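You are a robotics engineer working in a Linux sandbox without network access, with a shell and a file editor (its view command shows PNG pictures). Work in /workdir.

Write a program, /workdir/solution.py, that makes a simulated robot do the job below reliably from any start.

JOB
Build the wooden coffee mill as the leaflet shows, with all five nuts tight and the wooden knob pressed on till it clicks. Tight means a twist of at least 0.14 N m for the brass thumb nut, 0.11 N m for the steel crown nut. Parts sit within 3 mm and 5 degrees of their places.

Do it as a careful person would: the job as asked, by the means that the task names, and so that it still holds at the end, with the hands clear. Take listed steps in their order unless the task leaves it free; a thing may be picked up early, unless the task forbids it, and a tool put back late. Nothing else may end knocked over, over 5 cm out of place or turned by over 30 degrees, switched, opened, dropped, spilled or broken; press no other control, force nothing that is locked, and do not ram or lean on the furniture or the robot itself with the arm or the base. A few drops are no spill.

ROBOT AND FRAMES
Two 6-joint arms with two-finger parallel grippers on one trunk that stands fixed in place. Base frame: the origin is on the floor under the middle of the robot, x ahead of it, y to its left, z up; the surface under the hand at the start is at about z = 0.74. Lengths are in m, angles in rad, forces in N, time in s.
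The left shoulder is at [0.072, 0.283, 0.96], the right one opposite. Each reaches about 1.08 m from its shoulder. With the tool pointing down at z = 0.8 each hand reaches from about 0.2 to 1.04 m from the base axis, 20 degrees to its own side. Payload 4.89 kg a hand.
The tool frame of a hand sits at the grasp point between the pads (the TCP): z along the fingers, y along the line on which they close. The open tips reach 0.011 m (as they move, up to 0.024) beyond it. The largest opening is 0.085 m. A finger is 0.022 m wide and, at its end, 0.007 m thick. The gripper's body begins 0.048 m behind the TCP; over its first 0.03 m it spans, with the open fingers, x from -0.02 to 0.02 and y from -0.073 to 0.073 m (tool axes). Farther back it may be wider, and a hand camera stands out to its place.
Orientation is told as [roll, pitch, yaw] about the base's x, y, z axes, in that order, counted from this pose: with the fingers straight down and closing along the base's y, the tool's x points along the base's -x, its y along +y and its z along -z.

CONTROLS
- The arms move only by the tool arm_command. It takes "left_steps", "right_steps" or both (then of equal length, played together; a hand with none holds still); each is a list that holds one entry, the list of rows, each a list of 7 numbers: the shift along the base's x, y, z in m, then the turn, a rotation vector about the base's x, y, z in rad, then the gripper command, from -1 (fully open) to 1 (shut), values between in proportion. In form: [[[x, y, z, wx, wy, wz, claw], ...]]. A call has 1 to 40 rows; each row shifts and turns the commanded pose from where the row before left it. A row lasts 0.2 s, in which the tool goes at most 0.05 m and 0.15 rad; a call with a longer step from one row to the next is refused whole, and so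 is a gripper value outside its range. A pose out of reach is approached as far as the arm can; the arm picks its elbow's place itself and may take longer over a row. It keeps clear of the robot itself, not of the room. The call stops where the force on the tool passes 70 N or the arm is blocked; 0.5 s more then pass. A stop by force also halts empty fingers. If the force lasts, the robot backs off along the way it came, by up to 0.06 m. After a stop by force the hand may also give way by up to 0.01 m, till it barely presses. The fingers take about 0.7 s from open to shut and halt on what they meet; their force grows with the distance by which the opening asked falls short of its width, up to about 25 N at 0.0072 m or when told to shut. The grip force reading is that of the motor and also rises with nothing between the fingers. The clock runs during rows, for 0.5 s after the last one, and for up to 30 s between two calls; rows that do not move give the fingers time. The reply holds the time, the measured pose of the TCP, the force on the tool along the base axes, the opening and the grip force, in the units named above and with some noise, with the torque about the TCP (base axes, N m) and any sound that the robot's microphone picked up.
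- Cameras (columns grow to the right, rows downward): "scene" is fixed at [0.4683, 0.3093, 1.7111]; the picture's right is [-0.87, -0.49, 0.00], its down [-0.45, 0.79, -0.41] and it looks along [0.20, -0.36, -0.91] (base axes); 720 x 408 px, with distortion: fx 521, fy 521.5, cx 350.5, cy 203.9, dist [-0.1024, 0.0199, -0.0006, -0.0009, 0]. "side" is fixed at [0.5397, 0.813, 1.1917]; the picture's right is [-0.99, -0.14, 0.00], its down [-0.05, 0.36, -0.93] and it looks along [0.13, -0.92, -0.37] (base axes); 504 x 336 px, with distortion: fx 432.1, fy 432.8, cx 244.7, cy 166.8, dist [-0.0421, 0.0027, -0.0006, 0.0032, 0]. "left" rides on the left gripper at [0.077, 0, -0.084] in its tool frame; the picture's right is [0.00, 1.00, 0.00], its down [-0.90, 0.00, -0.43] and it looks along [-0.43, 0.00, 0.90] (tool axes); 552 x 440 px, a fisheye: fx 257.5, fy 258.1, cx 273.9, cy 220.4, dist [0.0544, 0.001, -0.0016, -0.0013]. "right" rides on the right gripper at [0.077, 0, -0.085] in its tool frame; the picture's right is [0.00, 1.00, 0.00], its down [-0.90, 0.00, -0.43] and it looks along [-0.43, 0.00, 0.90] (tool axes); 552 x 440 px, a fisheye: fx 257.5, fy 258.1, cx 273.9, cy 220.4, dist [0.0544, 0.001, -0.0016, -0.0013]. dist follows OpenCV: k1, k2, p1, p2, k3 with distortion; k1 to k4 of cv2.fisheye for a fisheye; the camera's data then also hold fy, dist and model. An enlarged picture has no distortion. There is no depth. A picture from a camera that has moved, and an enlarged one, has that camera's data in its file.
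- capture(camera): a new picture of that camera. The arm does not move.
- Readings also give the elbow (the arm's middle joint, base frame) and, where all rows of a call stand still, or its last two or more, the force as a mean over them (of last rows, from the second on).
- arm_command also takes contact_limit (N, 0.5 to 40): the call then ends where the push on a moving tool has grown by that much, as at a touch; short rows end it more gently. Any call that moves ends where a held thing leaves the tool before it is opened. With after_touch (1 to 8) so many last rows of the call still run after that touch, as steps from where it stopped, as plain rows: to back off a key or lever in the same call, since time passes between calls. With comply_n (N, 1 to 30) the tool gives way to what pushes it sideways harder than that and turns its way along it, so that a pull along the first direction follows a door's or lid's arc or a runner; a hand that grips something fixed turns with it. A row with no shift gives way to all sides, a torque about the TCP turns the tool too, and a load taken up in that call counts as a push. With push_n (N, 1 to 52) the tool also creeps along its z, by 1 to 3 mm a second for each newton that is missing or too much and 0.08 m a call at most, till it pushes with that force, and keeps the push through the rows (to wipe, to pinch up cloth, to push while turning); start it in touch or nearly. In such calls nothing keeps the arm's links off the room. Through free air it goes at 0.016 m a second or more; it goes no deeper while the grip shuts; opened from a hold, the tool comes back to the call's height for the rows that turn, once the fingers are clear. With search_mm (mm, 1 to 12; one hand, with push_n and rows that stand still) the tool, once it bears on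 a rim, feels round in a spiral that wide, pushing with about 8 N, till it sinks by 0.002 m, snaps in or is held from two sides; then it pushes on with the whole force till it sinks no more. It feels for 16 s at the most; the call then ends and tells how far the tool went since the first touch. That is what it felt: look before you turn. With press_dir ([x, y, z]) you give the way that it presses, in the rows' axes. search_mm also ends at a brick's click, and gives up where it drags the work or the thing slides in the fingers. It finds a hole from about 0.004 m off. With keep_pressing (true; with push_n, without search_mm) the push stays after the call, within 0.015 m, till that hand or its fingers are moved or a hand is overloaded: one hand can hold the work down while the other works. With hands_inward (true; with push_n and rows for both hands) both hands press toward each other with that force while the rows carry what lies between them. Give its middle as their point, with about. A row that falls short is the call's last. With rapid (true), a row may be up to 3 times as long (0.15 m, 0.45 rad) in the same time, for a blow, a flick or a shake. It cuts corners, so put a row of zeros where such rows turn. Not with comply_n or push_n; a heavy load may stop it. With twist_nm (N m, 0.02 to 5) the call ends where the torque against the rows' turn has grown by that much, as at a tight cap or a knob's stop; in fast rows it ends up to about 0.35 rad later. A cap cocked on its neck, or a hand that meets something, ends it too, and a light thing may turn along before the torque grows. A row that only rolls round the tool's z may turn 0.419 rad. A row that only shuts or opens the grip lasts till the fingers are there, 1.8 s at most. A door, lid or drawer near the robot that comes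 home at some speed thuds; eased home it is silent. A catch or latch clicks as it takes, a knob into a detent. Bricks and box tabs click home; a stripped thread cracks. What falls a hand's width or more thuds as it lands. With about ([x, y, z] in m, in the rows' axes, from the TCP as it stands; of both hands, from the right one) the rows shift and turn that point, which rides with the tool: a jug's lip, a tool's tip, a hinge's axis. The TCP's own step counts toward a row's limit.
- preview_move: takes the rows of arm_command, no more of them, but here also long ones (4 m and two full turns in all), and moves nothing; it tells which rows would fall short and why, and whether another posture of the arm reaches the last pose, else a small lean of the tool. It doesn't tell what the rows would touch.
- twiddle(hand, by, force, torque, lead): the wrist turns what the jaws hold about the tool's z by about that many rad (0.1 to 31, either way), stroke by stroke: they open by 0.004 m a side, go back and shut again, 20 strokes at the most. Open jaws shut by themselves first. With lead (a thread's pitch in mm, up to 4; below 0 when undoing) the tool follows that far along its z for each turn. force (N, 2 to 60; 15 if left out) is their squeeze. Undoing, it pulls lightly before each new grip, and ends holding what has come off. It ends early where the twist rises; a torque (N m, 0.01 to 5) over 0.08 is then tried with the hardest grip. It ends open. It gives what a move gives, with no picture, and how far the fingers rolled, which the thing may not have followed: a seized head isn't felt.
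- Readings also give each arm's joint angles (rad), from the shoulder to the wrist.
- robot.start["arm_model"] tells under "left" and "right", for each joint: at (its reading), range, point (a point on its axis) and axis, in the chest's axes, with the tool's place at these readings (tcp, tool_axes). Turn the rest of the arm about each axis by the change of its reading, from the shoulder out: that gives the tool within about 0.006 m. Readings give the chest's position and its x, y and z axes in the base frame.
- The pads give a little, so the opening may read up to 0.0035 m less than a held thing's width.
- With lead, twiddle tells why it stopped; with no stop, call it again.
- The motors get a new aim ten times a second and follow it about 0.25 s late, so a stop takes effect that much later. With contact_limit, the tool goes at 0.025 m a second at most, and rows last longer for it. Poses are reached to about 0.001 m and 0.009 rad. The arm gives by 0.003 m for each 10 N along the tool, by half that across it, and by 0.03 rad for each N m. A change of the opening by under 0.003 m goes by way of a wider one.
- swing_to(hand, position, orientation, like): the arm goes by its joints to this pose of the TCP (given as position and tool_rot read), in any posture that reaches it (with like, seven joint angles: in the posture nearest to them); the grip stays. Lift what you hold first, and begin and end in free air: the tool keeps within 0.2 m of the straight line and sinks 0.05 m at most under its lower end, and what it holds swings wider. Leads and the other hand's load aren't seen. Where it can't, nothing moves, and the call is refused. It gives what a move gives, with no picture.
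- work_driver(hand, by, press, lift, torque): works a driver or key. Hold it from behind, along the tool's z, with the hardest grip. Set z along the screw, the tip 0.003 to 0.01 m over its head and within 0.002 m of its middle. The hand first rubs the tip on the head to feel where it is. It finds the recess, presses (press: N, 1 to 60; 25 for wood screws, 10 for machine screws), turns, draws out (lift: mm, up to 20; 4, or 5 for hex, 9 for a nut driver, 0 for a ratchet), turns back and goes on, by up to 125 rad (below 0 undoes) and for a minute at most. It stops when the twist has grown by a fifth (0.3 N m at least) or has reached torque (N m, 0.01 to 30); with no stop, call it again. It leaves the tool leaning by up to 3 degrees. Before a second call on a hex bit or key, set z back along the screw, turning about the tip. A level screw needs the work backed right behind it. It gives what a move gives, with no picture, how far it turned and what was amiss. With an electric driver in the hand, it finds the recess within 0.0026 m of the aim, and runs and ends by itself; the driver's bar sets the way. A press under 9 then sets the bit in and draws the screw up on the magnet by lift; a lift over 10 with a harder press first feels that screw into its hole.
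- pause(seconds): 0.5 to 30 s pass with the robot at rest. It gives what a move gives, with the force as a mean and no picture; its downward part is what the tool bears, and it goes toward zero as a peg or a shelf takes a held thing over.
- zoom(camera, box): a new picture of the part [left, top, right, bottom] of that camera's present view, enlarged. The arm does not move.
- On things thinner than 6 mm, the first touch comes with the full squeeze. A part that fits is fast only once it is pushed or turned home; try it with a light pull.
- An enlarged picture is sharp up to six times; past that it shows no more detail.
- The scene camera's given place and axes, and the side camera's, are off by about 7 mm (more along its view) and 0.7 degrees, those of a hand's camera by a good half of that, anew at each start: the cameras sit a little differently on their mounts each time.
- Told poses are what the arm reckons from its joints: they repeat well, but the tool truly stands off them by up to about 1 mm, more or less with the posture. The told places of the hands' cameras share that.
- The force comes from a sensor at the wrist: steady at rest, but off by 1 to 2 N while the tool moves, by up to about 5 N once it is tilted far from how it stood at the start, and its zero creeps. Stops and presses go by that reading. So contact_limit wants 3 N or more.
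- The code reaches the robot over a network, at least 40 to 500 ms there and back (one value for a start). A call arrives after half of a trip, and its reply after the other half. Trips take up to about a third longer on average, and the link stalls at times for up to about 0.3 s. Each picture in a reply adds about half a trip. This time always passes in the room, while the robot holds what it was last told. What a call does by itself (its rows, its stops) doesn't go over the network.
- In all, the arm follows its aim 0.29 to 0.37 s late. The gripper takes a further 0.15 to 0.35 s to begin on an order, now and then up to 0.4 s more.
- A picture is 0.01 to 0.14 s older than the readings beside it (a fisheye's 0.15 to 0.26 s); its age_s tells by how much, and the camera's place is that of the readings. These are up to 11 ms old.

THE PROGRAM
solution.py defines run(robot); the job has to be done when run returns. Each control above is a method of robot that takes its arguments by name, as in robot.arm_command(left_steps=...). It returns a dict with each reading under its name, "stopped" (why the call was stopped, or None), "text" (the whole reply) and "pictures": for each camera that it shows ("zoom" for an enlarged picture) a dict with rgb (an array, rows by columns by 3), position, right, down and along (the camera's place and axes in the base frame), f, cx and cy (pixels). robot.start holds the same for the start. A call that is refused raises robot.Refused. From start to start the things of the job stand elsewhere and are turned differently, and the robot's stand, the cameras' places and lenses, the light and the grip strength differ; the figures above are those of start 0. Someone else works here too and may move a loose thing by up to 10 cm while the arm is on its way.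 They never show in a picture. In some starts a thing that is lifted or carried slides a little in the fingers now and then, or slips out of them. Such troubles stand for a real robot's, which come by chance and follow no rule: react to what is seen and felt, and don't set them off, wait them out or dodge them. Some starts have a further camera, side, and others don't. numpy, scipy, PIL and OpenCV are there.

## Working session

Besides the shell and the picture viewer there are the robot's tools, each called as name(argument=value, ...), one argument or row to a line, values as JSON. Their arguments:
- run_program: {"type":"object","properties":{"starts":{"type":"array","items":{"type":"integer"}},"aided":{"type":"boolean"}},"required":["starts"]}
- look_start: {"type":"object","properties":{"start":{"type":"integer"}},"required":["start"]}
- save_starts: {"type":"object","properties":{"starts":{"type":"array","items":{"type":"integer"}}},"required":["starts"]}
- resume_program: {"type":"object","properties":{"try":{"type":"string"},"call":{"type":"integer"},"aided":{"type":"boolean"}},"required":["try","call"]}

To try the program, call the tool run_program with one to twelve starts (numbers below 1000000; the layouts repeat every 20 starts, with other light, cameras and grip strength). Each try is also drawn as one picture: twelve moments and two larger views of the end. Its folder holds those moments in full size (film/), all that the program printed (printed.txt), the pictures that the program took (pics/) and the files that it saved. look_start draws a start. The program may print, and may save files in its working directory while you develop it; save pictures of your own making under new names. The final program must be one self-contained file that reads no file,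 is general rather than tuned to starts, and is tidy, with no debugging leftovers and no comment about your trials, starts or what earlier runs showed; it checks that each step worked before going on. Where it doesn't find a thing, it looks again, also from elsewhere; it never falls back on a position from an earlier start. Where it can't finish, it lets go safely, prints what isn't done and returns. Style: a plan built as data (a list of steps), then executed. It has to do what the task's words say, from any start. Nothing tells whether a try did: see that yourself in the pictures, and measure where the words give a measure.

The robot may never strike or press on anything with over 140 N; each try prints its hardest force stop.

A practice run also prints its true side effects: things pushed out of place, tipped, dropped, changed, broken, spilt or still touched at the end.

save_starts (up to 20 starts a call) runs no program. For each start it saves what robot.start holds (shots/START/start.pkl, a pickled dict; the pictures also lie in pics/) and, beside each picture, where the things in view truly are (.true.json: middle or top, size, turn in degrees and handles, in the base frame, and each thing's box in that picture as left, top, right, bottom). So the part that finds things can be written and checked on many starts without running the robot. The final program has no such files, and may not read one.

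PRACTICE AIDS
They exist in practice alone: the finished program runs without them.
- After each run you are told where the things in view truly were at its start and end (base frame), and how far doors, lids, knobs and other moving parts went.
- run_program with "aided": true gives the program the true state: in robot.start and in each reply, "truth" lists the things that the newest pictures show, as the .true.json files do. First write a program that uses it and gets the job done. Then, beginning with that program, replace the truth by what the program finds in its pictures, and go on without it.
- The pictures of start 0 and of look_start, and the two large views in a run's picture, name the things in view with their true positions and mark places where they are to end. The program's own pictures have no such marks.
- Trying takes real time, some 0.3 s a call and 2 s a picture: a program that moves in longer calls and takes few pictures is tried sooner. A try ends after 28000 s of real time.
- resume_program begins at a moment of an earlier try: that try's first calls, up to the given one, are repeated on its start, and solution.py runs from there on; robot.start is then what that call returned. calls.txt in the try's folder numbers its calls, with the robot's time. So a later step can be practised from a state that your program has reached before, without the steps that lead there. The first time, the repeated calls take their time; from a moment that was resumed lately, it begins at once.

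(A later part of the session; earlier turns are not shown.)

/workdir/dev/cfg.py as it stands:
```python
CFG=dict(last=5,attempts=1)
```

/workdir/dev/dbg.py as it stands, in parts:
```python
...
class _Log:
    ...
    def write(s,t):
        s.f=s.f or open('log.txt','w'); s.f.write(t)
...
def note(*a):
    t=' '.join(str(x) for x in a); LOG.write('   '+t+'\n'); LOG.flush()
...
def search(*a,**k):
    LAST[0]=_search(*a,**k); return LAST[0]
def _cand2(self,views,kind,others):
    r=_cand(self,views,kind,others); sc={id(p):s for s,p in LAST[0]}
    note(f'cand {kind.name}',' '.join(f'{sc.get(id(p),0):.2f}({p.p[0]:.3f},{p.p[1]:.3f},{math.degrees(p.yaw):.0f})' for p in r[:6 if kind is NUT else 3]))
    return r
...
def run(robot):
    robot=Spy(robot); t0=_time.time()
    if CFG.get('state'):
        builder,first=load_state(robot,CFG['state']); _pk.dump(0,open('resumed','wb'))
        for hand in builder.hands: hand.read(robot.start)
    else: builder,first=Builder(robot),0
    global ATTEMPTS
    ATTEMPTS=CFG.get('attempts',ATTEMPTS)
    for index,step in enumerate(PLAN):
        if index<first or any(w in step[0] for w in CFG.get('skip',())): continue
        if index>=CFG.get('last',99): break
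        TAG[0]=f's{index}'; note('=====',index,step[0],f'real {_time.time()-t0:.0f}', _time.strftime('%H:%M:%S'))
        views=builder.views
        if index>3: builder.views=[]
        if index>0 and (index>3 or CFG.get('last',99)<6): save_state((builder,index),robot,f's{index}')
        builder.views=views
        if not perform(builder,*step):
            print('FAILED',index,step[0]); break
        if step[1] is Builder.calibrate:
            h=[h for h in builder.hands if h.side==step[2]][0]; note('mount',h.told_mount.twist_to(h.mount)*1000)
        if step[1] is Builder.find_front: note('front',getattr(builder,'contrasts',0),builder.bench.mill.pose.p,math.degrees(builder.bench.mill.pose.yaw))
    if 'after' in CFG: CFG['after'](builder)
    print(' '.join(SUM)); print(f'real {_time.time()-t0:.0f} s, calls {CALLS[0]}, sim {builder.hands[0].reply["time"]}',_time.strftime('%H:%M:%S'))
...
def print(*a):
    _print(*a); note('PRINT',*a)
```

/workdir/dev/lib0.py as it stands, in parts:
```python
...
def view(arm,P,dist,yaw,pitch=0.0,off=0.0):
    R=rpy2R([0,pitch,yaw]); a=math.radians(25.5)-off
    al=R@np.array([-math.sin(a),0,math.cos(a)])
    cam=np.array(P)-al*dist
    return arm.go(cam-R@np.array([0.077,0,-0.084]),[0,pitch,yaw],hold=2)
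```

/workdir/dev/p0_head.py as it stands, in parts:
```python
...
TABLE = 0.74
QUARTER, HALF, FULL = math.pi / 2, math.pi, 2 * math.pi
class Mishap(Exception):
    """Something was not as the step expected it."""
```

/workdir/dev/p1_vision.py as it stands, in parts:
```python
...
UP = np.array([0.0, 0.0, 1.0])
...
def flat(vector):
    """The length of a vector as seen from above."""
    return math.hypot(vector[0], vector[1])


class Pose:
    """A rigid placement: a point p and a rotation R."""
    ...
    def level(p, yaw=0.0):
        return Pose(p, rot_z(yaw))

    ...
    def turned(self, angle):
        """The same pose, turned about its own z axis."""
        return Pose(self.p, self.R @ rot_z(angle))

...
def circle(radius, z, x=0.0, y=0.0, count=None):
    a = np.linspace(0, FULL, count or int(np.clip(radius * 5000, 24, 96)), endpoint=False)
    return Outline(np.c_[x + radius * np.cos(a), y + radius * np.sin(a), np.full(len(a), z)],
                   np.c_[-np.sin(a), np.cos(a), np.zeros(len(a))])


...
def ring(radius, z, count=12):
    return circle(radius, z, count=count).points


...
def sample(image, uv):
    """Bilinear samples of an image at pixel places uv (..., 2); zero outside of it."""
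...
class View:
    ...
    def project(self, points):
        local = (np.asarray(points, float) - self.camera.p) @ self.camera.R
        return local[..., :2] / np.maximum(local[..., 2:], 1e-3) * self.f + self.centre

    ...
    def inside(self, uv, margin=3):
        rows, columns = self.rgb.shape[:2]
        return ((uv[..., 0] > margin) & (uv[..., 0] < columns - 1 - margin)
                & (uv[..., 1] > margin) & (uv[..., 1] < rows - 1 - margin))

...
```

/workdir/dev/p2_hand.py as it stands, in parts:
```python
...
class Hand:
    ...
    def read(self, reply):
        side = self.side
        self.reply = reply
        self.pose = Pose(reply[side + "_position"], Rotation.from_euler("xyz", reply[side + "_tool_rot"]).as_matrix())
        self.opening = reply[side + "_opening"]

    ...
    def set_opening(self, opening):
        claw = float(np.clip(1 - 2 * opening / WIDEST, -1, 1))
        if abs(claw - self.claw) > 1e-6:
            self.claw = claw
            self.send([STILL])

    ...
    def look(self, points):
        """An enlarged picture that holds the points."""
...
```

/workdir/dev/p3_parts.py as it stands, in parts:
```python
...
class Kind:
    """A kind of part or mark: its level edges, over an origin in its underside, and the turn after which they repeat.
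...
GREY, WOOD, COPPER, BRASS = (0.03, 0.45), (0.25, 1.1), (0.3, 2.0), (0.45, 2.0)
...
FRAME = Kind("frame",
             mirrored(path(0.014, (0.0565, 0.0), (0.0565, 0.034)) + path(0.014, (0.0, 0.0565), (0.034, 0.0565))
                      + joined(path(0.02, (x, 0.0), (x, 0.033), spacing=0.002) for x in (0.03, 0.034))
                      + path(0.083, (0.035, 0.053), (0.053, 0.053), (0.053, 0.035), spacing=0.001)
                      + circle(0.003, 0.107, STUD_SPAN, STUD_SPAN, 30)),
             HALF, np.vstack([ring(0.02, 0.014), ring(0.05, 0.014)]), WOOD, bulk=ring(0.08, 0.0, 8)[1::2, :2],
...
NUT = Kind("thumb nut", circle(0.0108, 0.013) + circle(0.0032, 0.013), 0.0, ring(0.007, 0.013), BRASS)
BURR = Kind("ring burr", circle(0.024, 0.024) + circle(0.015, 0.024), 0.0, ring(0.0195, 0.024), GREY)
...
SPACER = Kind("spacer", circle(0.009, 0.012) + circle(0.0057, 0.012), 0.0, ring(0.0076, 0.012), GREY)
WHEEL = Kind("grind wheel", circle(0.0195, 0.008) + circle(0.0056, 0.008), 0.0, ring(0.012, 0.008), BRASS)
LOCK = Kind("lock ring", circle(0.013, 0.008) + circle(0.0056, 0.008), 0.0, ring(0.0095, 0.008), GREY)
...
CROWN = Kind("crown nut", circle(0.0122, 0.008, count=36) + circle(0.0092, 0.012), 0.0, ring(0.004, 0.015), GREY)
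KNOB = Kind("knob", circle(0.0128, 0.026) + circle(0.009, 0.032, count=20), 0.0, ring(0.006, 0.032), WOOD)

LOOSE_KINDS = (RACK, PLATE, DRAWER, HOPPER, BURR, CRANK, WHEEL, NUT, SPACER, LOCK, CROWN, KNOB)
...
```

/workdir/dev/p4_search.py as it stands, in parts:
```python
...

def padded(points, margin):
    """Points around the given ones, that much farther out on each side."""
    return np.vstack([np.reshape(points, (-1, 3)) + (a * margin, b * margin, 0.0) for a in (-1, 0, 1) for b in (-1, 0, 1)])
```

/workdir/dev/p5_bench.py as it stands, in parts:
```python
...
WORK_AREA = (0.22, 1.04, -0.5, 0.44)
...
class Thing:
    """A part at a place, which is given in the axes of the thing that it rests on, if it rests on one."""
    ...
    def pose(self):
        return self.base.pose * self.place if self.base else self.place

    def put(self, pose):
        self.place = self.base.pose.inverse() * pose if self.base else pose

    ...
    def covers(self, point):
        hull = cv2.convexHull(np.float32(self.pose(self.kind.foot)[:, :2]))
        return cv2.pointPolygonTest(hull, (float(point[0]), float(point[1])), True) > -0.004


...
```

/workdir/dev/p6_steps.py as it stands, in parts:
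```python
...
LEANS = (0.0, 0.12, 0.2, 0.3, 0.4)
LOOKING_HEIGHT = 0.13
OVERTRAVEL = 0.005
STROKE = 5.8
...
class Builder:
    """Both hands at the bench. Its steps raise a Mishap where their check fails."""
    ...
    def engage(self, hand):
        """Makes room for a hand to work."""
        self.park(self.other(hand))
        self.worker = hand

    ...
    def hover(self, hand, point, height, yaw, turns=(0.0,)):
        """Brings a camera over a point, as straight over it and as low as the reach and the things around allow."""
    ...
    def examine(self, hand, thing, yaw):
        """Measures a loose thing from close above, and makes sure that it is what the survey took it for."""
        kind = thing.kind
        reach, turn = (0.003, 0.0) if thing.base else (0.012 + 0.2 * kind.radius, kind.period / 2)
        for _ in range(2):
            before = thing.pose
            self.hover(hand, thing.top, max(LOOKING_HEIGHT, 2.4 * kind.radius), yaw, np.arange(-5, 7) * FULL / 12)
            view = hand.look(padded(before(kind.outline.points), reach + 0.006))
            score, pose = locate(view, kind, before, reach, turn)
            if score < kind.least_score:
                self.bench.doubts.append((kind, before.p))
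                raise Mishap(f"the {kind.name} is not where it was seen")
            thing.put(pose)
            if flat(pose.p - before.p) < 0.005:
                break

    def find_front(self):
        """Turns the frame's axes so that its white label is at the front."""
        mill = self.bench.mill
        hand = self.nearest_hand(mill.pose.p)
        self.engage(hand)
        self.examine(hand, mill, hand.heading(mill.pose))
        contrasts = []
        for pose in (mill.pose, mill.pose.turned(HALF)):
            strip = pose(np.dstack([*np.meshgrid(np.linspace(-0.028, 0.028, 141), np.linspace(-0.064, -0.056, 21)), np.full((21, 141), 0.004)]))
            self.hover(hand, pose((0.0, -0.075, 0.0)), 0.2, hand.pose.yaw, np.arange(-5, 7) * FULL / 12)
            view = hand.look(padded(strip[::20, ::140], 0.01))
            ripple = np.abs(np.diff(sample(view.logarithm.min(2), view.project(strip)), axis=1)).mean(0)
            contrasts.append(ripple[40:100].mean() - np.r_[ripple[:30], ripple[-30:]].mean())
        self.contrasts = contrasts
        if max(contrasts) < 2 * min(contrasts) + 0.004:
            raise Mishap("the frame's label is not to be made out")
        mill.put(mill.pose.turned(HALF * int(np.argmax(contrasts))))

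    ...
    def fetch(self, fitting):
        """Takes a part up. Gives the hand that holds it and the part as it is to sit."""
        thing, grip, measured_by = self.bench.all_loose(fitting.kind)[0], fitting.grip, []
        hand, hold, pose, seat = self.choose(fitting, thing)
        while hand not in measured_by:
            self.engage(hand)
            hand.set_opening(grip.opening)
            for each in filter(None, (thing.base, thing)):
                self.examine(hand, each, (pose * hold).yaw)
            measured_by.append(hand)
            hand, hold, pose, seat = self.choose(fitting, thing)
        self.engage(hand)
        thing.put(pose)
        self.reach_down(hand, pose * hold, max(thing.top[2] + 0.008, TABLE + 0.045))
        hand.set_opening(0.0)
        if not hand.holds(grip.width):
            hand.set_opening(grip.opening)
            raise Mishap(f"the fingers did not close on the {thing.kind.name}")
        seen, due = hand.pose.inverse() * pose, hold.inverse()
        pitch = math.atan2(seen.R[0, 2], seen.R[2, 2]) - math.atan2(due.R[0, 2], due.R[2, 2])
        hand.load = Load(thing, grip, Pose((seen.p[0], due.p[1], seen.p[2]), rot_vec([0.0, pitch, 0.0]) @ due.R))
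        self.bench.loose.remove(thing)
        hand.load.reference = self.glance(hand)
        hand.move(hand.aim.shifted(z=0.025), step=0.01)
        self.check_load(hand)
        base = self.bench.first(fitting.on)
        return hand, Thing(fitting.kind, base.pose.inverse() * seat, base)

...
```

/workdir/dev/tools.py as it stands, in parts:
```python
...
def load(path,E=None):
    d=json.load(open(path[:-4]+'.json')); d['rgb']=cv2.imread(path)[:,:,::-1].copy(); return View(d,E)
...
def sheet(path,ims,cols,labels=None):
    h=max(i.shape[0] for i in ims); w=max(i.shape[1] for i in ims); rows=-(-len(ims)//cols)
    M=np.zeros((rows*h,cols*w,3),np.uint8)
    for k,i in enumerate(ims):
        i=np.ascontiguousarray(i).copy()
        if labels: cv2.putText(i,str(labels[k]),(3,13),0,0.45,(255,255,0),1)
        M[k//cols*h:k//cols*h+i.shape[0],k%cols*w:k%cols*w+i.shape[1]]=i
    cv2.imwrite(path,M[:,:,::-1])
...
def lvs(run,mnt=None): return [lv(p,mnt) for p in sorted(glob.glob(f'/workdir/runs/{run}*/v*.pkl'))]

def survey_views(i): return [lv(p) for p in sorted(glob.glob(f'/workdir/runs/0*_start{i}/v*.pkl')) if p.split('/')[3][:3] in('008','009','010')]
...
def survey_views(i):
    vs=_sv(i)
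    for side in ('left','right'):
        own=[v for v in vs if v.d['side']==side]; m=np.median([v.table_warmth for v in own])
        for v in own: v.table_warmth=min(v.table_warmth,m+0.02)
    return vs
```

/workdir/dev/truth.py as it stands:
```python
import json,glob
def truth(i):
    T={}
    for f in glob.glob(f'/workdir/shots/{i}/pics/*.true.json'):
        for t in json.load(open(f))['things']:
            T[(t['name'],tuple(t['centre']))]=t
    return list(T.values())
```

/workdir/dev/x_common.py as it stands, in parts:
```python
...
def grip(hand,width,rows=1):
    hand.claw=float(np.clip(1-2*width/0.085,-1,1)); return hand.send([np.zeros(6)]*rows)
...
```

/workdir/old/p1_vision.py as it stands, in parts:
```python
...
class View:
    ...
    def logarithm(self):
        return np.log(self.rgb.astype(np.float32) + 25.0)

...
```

View /workdir/my/m.png

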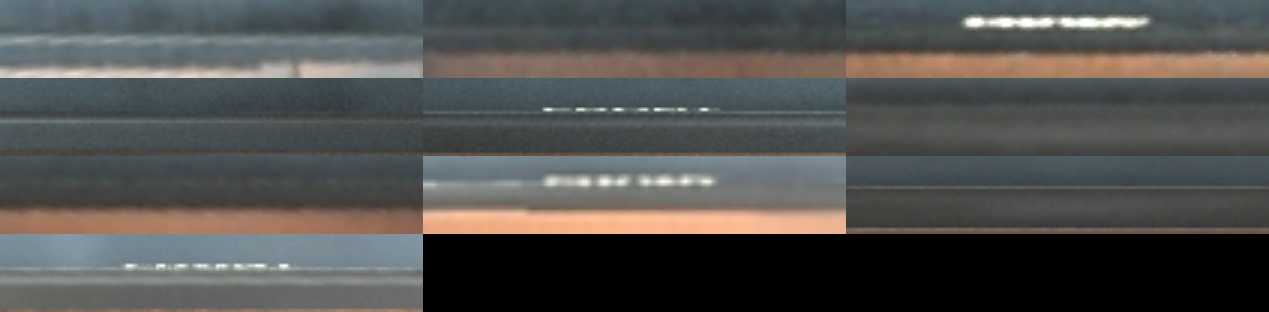

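```bash
cd /workdir; cat > my/d.py <<'E'
exec(open('/workdir/dev/tools.py').read())
ims=[];lb=[]
for run,pts in (('021',[(0.602,-0.156),(0.611,-0.286),(0.576,-0.049),(0.767,-0.124)]),('022',[(0.536,-0.340),(0.660,-0.383),(0.573,-0.068),(0.669,-0.108)])):
    vs=lvs(run); cal={v.d['side']:Pose(v.d['mp'],v.d['mR']) for v in vs if v.n>40}
    for p in pts:
        c=[v for v in vs if v.n<22 and v.inside(v.project((*p,TABLE+0.02)),20)]
        for v in c[:2]:
            uv=v.project((*p,TABLE+0.015)); im=cv2.getRectSubPix(v.rgb,(80,80),tuple(map(float,uv)))
            ims.append(cv2.resize(np.clip(im*1.5,0,255).astype(np.uint8),(240,240),interpolation=cv2.INTER_CUBIC)); lb.append(f'{run} {p}')
sheet('my/m.png',ims,5,lb)
E
python3 my/d.py; grep -l . runs/01[1-9]*/log.txt runs/020*/log.txt | head -20; python3 - <<'E'
import glob,pickle
for r in sorted(glob.glob('/workdir/runs/01[1-9]*')+glob.glob('/workdir/runs/020*')+glob.glob('/workdir/runs/00[2-7]*')):
    print(r[14:],[(p[-8:-4],pickle.load(open(p,'rb'))['tag']) for p in sorted(glob.glob(r+'/v*.pkl'))][:60].__repr__().replace("'",'').replace(', ',' ')[:900])
E
```

```text
runs/011_start0/log.txt
runs/012_start0/log.txt
runs/013_start0/log.txt
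runs/014_start0/log.txt
runs/016_start0/log.txt
runs/017_start0/log.txt
runs/018_start0/log.txt
runs/019_start0/log.txt
runs/020_start0/log.txt
002_start0 []
003_start0 []
004_start0 []
005_start0 []
006_start0 []
007_start0 []
011_start0 [(0004 ) (0006 ) (0008 ) (0010 ) (0012 ) (0014 ) (0016 ) (0018 ) (0020 ) (0022 ) (0024 ) (0026 ) (0029 ) (0031 ) (0033 ) (0035 ) (0037 ) (0039 ) (0041 ) (0043 ) (0045 ) (0047 ) (0049 ) (0051 ) (0063 touch0.02)]
012_start0 [(0072 drawer) (0075 drawer) (0077 drawer) (0079 drawer) (0081 drawer) (0083 drawer) (0086 drawer) (0089 panel1) (0092 panel1) (0094 panel1) (0096 panel1) (0098 panel1) (0100 panel1) (0102 panel1) (0106 panel1) (0109 panel2) (0112 panel2) (0114 panel2) (0116 panel2) (0118 panel2) (0123 panel2) (0126 panel3) (0128 panel3) (0130 panel3) (0133 panel3) (0135 panel3) (0137 panel3) (0139 panel3) (0141 panel3) (0143 panel3) (0147 panel3)]
013_start0 [(0125 panel3) (0130 panel3) (0133 panel3) (0135 panel3) (0143 panel3) (0146 panel3) (0149 panel3) (0151 panel0) (0156 panel0) (0159 panel0) (0161 panel0) (0169 panel0) (0172 panel0) (0175 panel0) (0177 plate) (0179 plate) (0181 plate) (0186 plate) (0189 plate) (0191 plate) (0199 plate) (0202 plate) (0205 plate) (0207 nut) (0212 nut) (0215 nut) (0217 nut) (0225 nut) (0228 nut) (0230 nut) (0232 nut) (0234 nut)]
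014_start0 [(0179 plate) (0181 plate) (0183 plate) (0188 plate) (0191 plate) (0193 plate) (0201 plate) (0203 plate) (0205 plate) (0208 plate) (0211 burr) (0216 burr) (0219 burr) (0221 burr) (0226 burr) (0228 burr) (0230 burr) (0233 burr) (0236 spindle) (0241 spindle) (0244 spindle) (0246 spindle) (0251 spindle) (0254 spindle) (0257 spindle) (0259 spindle) (0260 spindle) (0262 spindle)]
015_start0 []
016_start0 [(0237 spindle) (0242 spindle) (0245 spindle) (0248 spindle) (0251 spindle) (0253 spindle) (0256 spindle) (0258 spindle) (0260 spindle) (0264 hopper) (0269 hopper) (0272 hopper) (0275 hopper) (0277 hopper) (0281 hopper) (0284 hopper) (0287 hopper) (0290 hopper) (0292 hopper)]
017_start0 [(0296 spacer) (0301 spacer) (0304 spacer) (0306 spacer) (0310 spacer) (0312 spacer) (0315 spacer) (0319 grind wheel) (0324 grind wheel) (0327 grind wheel) (0329 grind wheel) (0337 grind wheel) (0339 grind wheel) (0342 grind wheel) (0346 lock ring) (0351 lock ring) (0354 lock ring) (0356 lock ring) (0359 lock ring) (0361 lock ring) (0364 lock ring) (0368 crank) (0373 crank) (0376 crank) (0378 crank) (0381 crank) (0383 crank) (0386 crank) (0389 crank) (0392 crown) (0397 crown) (0400 crown) (0402 crown) (0405 crown) (0407 crown) (0409 crown)]
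018_start0 [(0412 hold) (0414 hold) (0420 spin) (0431 spin) (0442 spin) (0453 spin) (0455 spin)]
019_start0 [(0459 centre) (0464 centre) (0466 centre) (0471 knob) (0476 knob) (0479 knob) (0481 knob) (0487 knob) (0489 knob) (0492 knob) (0495 knob) (0498 knob) (0501 knob) (0504 knob) (0507 knob) (0510 knob)]
020_start0 [(0509 press) (0511 press) (0513 press) (0515 press) (0517 press) (0519 press) (0521 press) (0523 press) (0525 press) (0527 press) (0529 press) (0531 press) (0533 press) (0535 press) (0537 press) (0539 press) (0542 press)]
```

View /workdir/my/m.png

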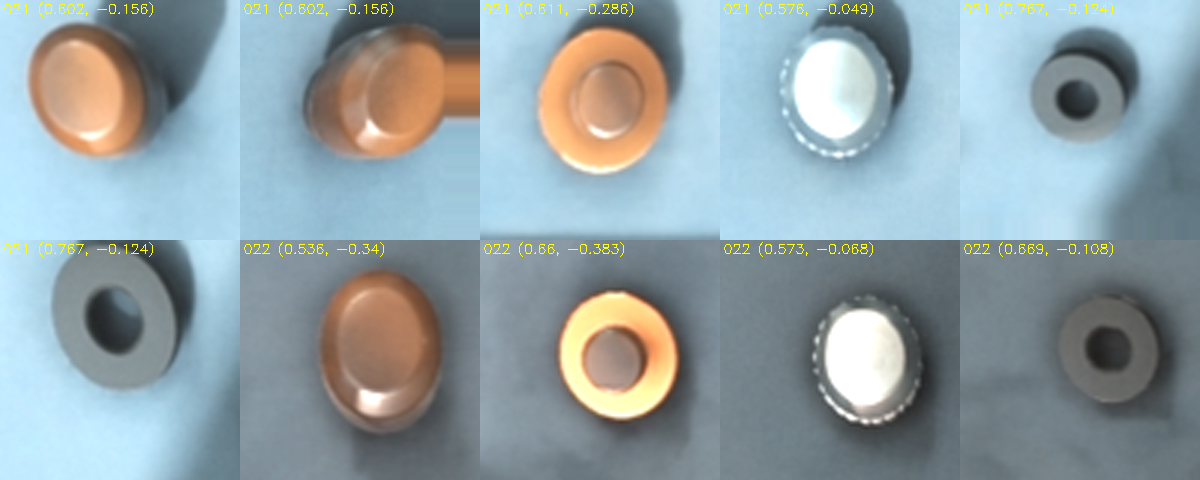

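```bash
cd /workdir; cat > my/d.py <<'E'
exec(open('/workdir/dev/tools.py').read())
KN={k.name:k for k in (FRAME,*LOOSE_KINDS)}
O=circle(0.0128, 0.026) + circle(0.009, 0.032, count=20)
Ks=[KNOB, Kind('k',O,0.0,ring(0.006,0.032),WOOD,calm=ring(0.0062,0.032,24)), Kind('k',O,0.0,ring(0.006,0.032),WOOD,calm=ring(0.0068,0.03,24))]
ims=[]
for i in map(int,sys.argv[1:]):
    vs=survey_views(i); L,_=pickle.load(open(f'my/stock{i}.pkl','rb')); others=[Thing(KN[n],Pose.level(p,y)) for n,p,y in L if n!='knob']
    out=[]
    for K in Ks:
        f=[(s,p) for s,p in search(vs,K,WORK_AREA,TABLE,0.001,count=14) if not any(t.covers(p.p) for t in others)]
        out.append(' '.join(f'{s:.2f}({p.p[0]:.2f},{p.p[1]:.2f})' for s,p in f[:2]))
    print(i,' | '.join(out),flush=True)
E
(python3 my/d.py 0 1 2 3 4 5 6 7 8 9 > my/o1.txt &  python3 my/d.py 10 11 12 13 14 15 16 17 18 19 > my/o2.txt; wait); cat my/o1.txt my/o2.txt
```

```text
0 0.76(0.71,-0.38) 0.63(0.74,0.12) | 0.42(0.74,0.12) 0.39(0.71,-0.38) | 0.36(0.64,-0.38) 0.33(0.74,0.12)
1 0.75(0.75,-0.09) 0.60(0.57,-0.39) | 0.39(0.75,-0.09) 0.33(0.49,-0.39) | 0.33(0.75,-0.09) 0.33(0.49,-0.39)
2 0.76(0.60,-0.21) 0.71(0.61,-0.33) | 0.48(0.60,-0.21) 0.34(0.61,-0.33) | 0.41(0.60,-0.21) 0.31(0.61,-0.33)
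3 0.79(0.44,-0.09) 0.65(0.56,-0.48) | 0.57(0.43,-0.09) 0.40(0.49,-0.48) | 0.48(0.43,-0.09) 0.40(0.48,-0.49)
4 0.75(0.52,-0.33) 0.69(0.66,-0.43) | 0.40(0.52,-0.33) 0.27(0.66,-0.43) | 0.37(0.52,-0.33) 0.28(0.66,-0.43)
5 0.72(0.54,-0.27) 0.70(0.61,-0.33) | 0.41(0.54,-0.27) 0.32(0.61,-0.33) | 0.36(0.54,-0.27) 0.26(0.54,-0.33)
6 0.80(0.59,-0.14) 0.63(0.61,-0.39) | 0.51(0.59,-0.14) 0.28(0.53,-0.38) | 0.41(0.59,-0.14) 0.28(0.53,-0.38)
7 0.67(0.62,-0.39) 0.57(0.37,0.06) | 0.41(0.37,0.06) 0.32(0.53,-0.39) | 0.35(0.37,0.06) 0.32(0.53,-0.39)
8 0.68(0.61,-0.28) 0.56(0.55,-0.43) | 0.35(0.61,-0.28) 0.30(0.48,-0.44) | 0.30(0.48,-0.44) 0.29(0.61,-0.28)
9 0.76(0.60,-0.16) 0.66(0.62,-0.29) | 0.62(0.60,-0.16) 0.35(0.70,-0.46) | 0.51(0.60,-0.16) 0.34(0.70,-0.46)
10 0.73(0.39,-0.14) 0.61(0.57,-0.38) | 0.56(0.39,-0.14) 0.23(0.91,-0.40) | 0.48(0.39,-0.14) 0.22(0.91,-0.40)
11 0.75(0.54,-0.26) 0.55(1.02,-0.41) | 0.42(0.54,-0.26) 0.23(0.58,-0.34) | 0.35(0.54,-0.26) 0.23(0.58,-0.34)
12 0.71(0.66,-0.38) 0.57(0.47,0.08) | 0.32(1.04,-0.40) 0.31(0.47,0.08) | 0.32(1.04,-0.40) 0.31(0.66,-0.38)
13 0.86(0.47,-0.10) 0.61(0.57,-0.28) | 0.57(0.47,-0.09) 0.36(0.50,-0.28) | 0.53(0.47,-0.10) 0.36(0.50,-0.28)
14 0.70(0.76,-0.26) 0.62(0.57,-0.43) | 0.36(0.76,-0.26) 0.34(0.49,-0.44) | 0.35(0.49,-0.44) 0.33(0.76,-0.26)
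15 0.73(0.53,-0.34) 0.72(0.66,-0.38) | 0.55(0.53,-0.34) 0.34(0.66,-0.38) | 0.41(0.53,-0.34) 0.33(0.66,-0.38)
16 0.76(0.71,-0.33) 0.66(0.69,-0.24) | 0.37(0.71,-0.33) 0.35(0.69,-0.23) | 0.34(0.71,-0.33) 0.32(0.64,-0.33)
17 0.77(0.63,-0.12) 0.66(1.04,-0.03) | 0.52(0.63,-0.13) 0.33(0.54,-0.49) | 0.46(0.63,-0.13) 0.33(0.54,-0.49)
18 0.74(0.57,-0.36) 0.69(0.66,-0.43) | 0.46(0.57,-0.36) 0.33(0.59,-0.43) | 0.43(0.57,-0.36) 0.33(0.59,-0.43)
19 0.76(0.63,-0.08) 0.57(0.56,-0.38) | 0.45(0.63,-0.08) 0.29(0.49,-0.38) | 0.42(0.63,-0.08) 0.29(0.49,-0.38)
```

```bash
cd /workdir; python3 - <<'E'
s=open('dev/p3_parts.py').read()
s=s.replace("0.0, ring(0.006, 0.032), WOOD)","0.0, ring(0.006, 0.032), WOOD,\n            calm=ring(0.0062, 0.032, 24))")
open('dev/p3_parts.py','w').write(s)
s=open('dev/p6_steps.py').read()
a=s.index("        contrasts = []\n"); b=s.index("        mill.put(mill.pose.turned(HALF * int(np.argmax(contrasts))))")
s=s[:a]+'''        contrasts = []
        for side in (mill.pose, mill.pose.turned(HALF)):
            self.hover(hand, side((0.0, -0.11, 0.0)), 0.2, hand.pose.yaw, ANY_TURN)
            strip = side(LABEL_STRIP)
            contrasts.append(label_contrast(hand.look(padded(strip[::25, ::140], 0.01)), strip))
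        if max(contrasts) < 0.08 + 2 * max(0.0, min(contrasts)):
            raise Mishap("the frame's label is not to be made out")
'''+s[b:]
s=s.replace("yaw, np.arange(-5, 7) * FULL / 12)","yaw, ANY_TURN)").replace("LOOKING_HEIGHT = 0.13\n","ANY_TURN = np.arange(-5, 7) * FULL / 12\nLOOKING_HEIGHT = 0.13\n")
s=s.replace("""            hand.set_opening(grip.opening)
            raise Mishap(f"the fingers did not close""","""            hand.set_opening(grip.opening)
            self.bench.doubts.append((thing.kind, thing.pose.p))
            raise Mishap(f"the fingers did not close""")
open('dev/p6_steps.py','w').write(s)
s=open('dev/p4_search.py').read()
s=s.replace("def padded(",'''LABEL_STRIP = np.dstack([*np.meshgrid(np.linspace(-0.028, 0.028, 141), np.linspace(-0.066, -0.056, 26)), np.full((26, 141), 0.002)])


def label_contrast(view, strip):
    """How much the middle of a strip along the frame's edge stands out in white."""
    whiteness = sample(view.logarithm.min(2), view.project(strip))
    rise = (whiteness - np.median(whiteness, axis=1, keepdims=True)).max(0)
    return rise[50:91].mean() - np.r_[rise[:35], rise[-35:]].mean()


def padded(''')
open('dev/p4_search.py','w').write(s)
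s=open('dev/dbg.py').read()
s=s.replace("SUM=[]\n",'''SUM=[]
_lc=label_contrast
def label_contrast(v,s):
    r=_lc(v,s); note(f'label {r:.3f}'); return r
CANDS={}
def decoys(b):
    seen=[t.pose.p for t in b.bench.loose]; TAG[0]='decoy'
    for K in (KNOB,CROWN,LOCK,SPACER,WHEEL,BURR,NUT):
        for p in CANDS[K][:6 if K is NUT else 3]:
            if min(flat(p.p-q) for q in seen)<0.025 or p.p[0]>0.9 or p.p[1]>0: continue
            seen.append(p.p); h=b.hands[1]; b.engage(h)
            b.hover(h,p.p+UP*0.02,LOOKING_HEIGHT,h.pose.yaw,ANY_TURN); h.look(padded(p.p+UP*0.015,0.04)); note('decoy',K.name,p.p)
''').replace("sc={id(p):s for s,p in LAST[0]}","sc={id(p):s for s,p in LAST[0]}; CANDS[kind]=r")
s=s.replace("note('front',getattr(builder,'contrasts',0),","note('front',").replace("    if 'after' in CFG","        if step[1] is Builder.take_stock and CFG.get('decoys'): decoys(builder)\n    if 'after' in CFG")
open('dev/dbg.py','w').write(s)
E
python3 dev/mock.py 2 | cut -c1-300; echo "CFG=dict(attempts=1,decoys=True)" > dev/cfg.py; dev/build.sh dbg cfg
```

```text
2 t=1245 calls=465 pics=138 llllllrrlrrlrlrrllr [('l', 0.0, 0.0, 0.0, 2.6, 'drawer')] ['the spindle in look off 0.00 h 0.22']
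1438 solution.py
```

run_program(
  starts=[22],
)

```text
start 22: the program ran to its end; ended at 585 s after 261 calls; force stops 0; side effects: none; picture: runs/023_start22/film.png
truly, at the start (base frame, m): mill frame middle [0.586, 0.056, 0.794], turned -97.0 degrees; grounds drawer middle [0.449, 0.237, 0.761], turned 75.0 degrees; mill wall panel middle [0.658, 0.235, 0.781], turned -87.0 degrees; mill wall panel middle [0.694, 0.236, 0.781], turned -87.0 degrees; mill wall panel middle [0.73, 0.238, 0.781], turned -87.0 degrees; mill front rail middle [0.622, 0.233, 0.759], turned -87.0 degrees; mill top plate middle [0.763, 0.032, 0.745], turned -2.0 degrees; steel ring burr middle [0.783, -0.153, 0.752], turned 148.0 degrees; burr spindle middle [0.729, 0.17, 0.806], turned -87.0 degrees; copper bean hopper middle [0.527, -0.107, 0.76], turned -119.0 degrees; steel spacer middle [0.721, 0.122, 0.746], turned 2.0 degrees; notched grind wheel middle [0.625, -0.109, 0.744], turned 38.0 degrees; black lock ring middle [0.696, -0.08, 0.744], turned 51.0 degrees; mill crank arm middle [0.459, 0.113, 0.753], turned 173.0 degrees; brass thumb nut middle [0.792, 0.214, 0.746], turned 20.0 degrees; brass thumb nut middle [0.8, -0.083, 0.746], turned 35.0 degrees
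truly, at the end (base frame, m): mill frame middle [0.587, 0.055, 0.794], turned -97.0 degrees; grounds drawer middle [0.575, 0.056, 0.775], turned -97.0 degrees; mill wall panel middle [0.581, 0.01, 0.789], turned 173.0 degrees; mill wall panel middle [0.631, 0.05, 0.789], turned 83.0 degrees; mill wall panel middle [0.592, 0.1, 0.789], turned 173.0 degrees; mill front rail middle [0.542, 0.061, 0.811], turned -97.0 degrees; mill top plate middle [0.587, 0.055, 0.829], turned -7.0 degrees; steel ring burr middle [0.783, -0.153, 0.752], turned 148.0 degrees; burr spindle middle [0.729, 0.17, 0.806], turned -87.0 degrees; copper bean hopper middle [0.527, -0.107, 0.76], turned -119.0 degrees; steel spacer middle [0.721, 0.122, 0.746], turned 2.0 degrees; notched grind wheel middle [0.625, -0.109, 0.744], turned 38.0 degrees; black lock ring middle [0.696, -0.08, 0.744], turned 51.0 degrees; mill crank arm middle [0.459, 0.113, 0.753], turned 173.0 degrees; brass thumb nut middle [0.795, 0.147, 0.746], turned 38.0 degrees; brass thumb nut middle [0.627, 0.004, 0.84], turned 29.0 degrees
put thumb nut 3 on its stud: the fingers did not close on the thumb nut
FAILED 13 put thumb nut 3 on its stud
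drawer:l-0.3 panel:l-0.1 panel:l-0.1 panel:l0.4 rail:l0.0 plate:l0.1 nut:r-0.1
real 784 s, calls 261, sim 585.1 21:30:02
```

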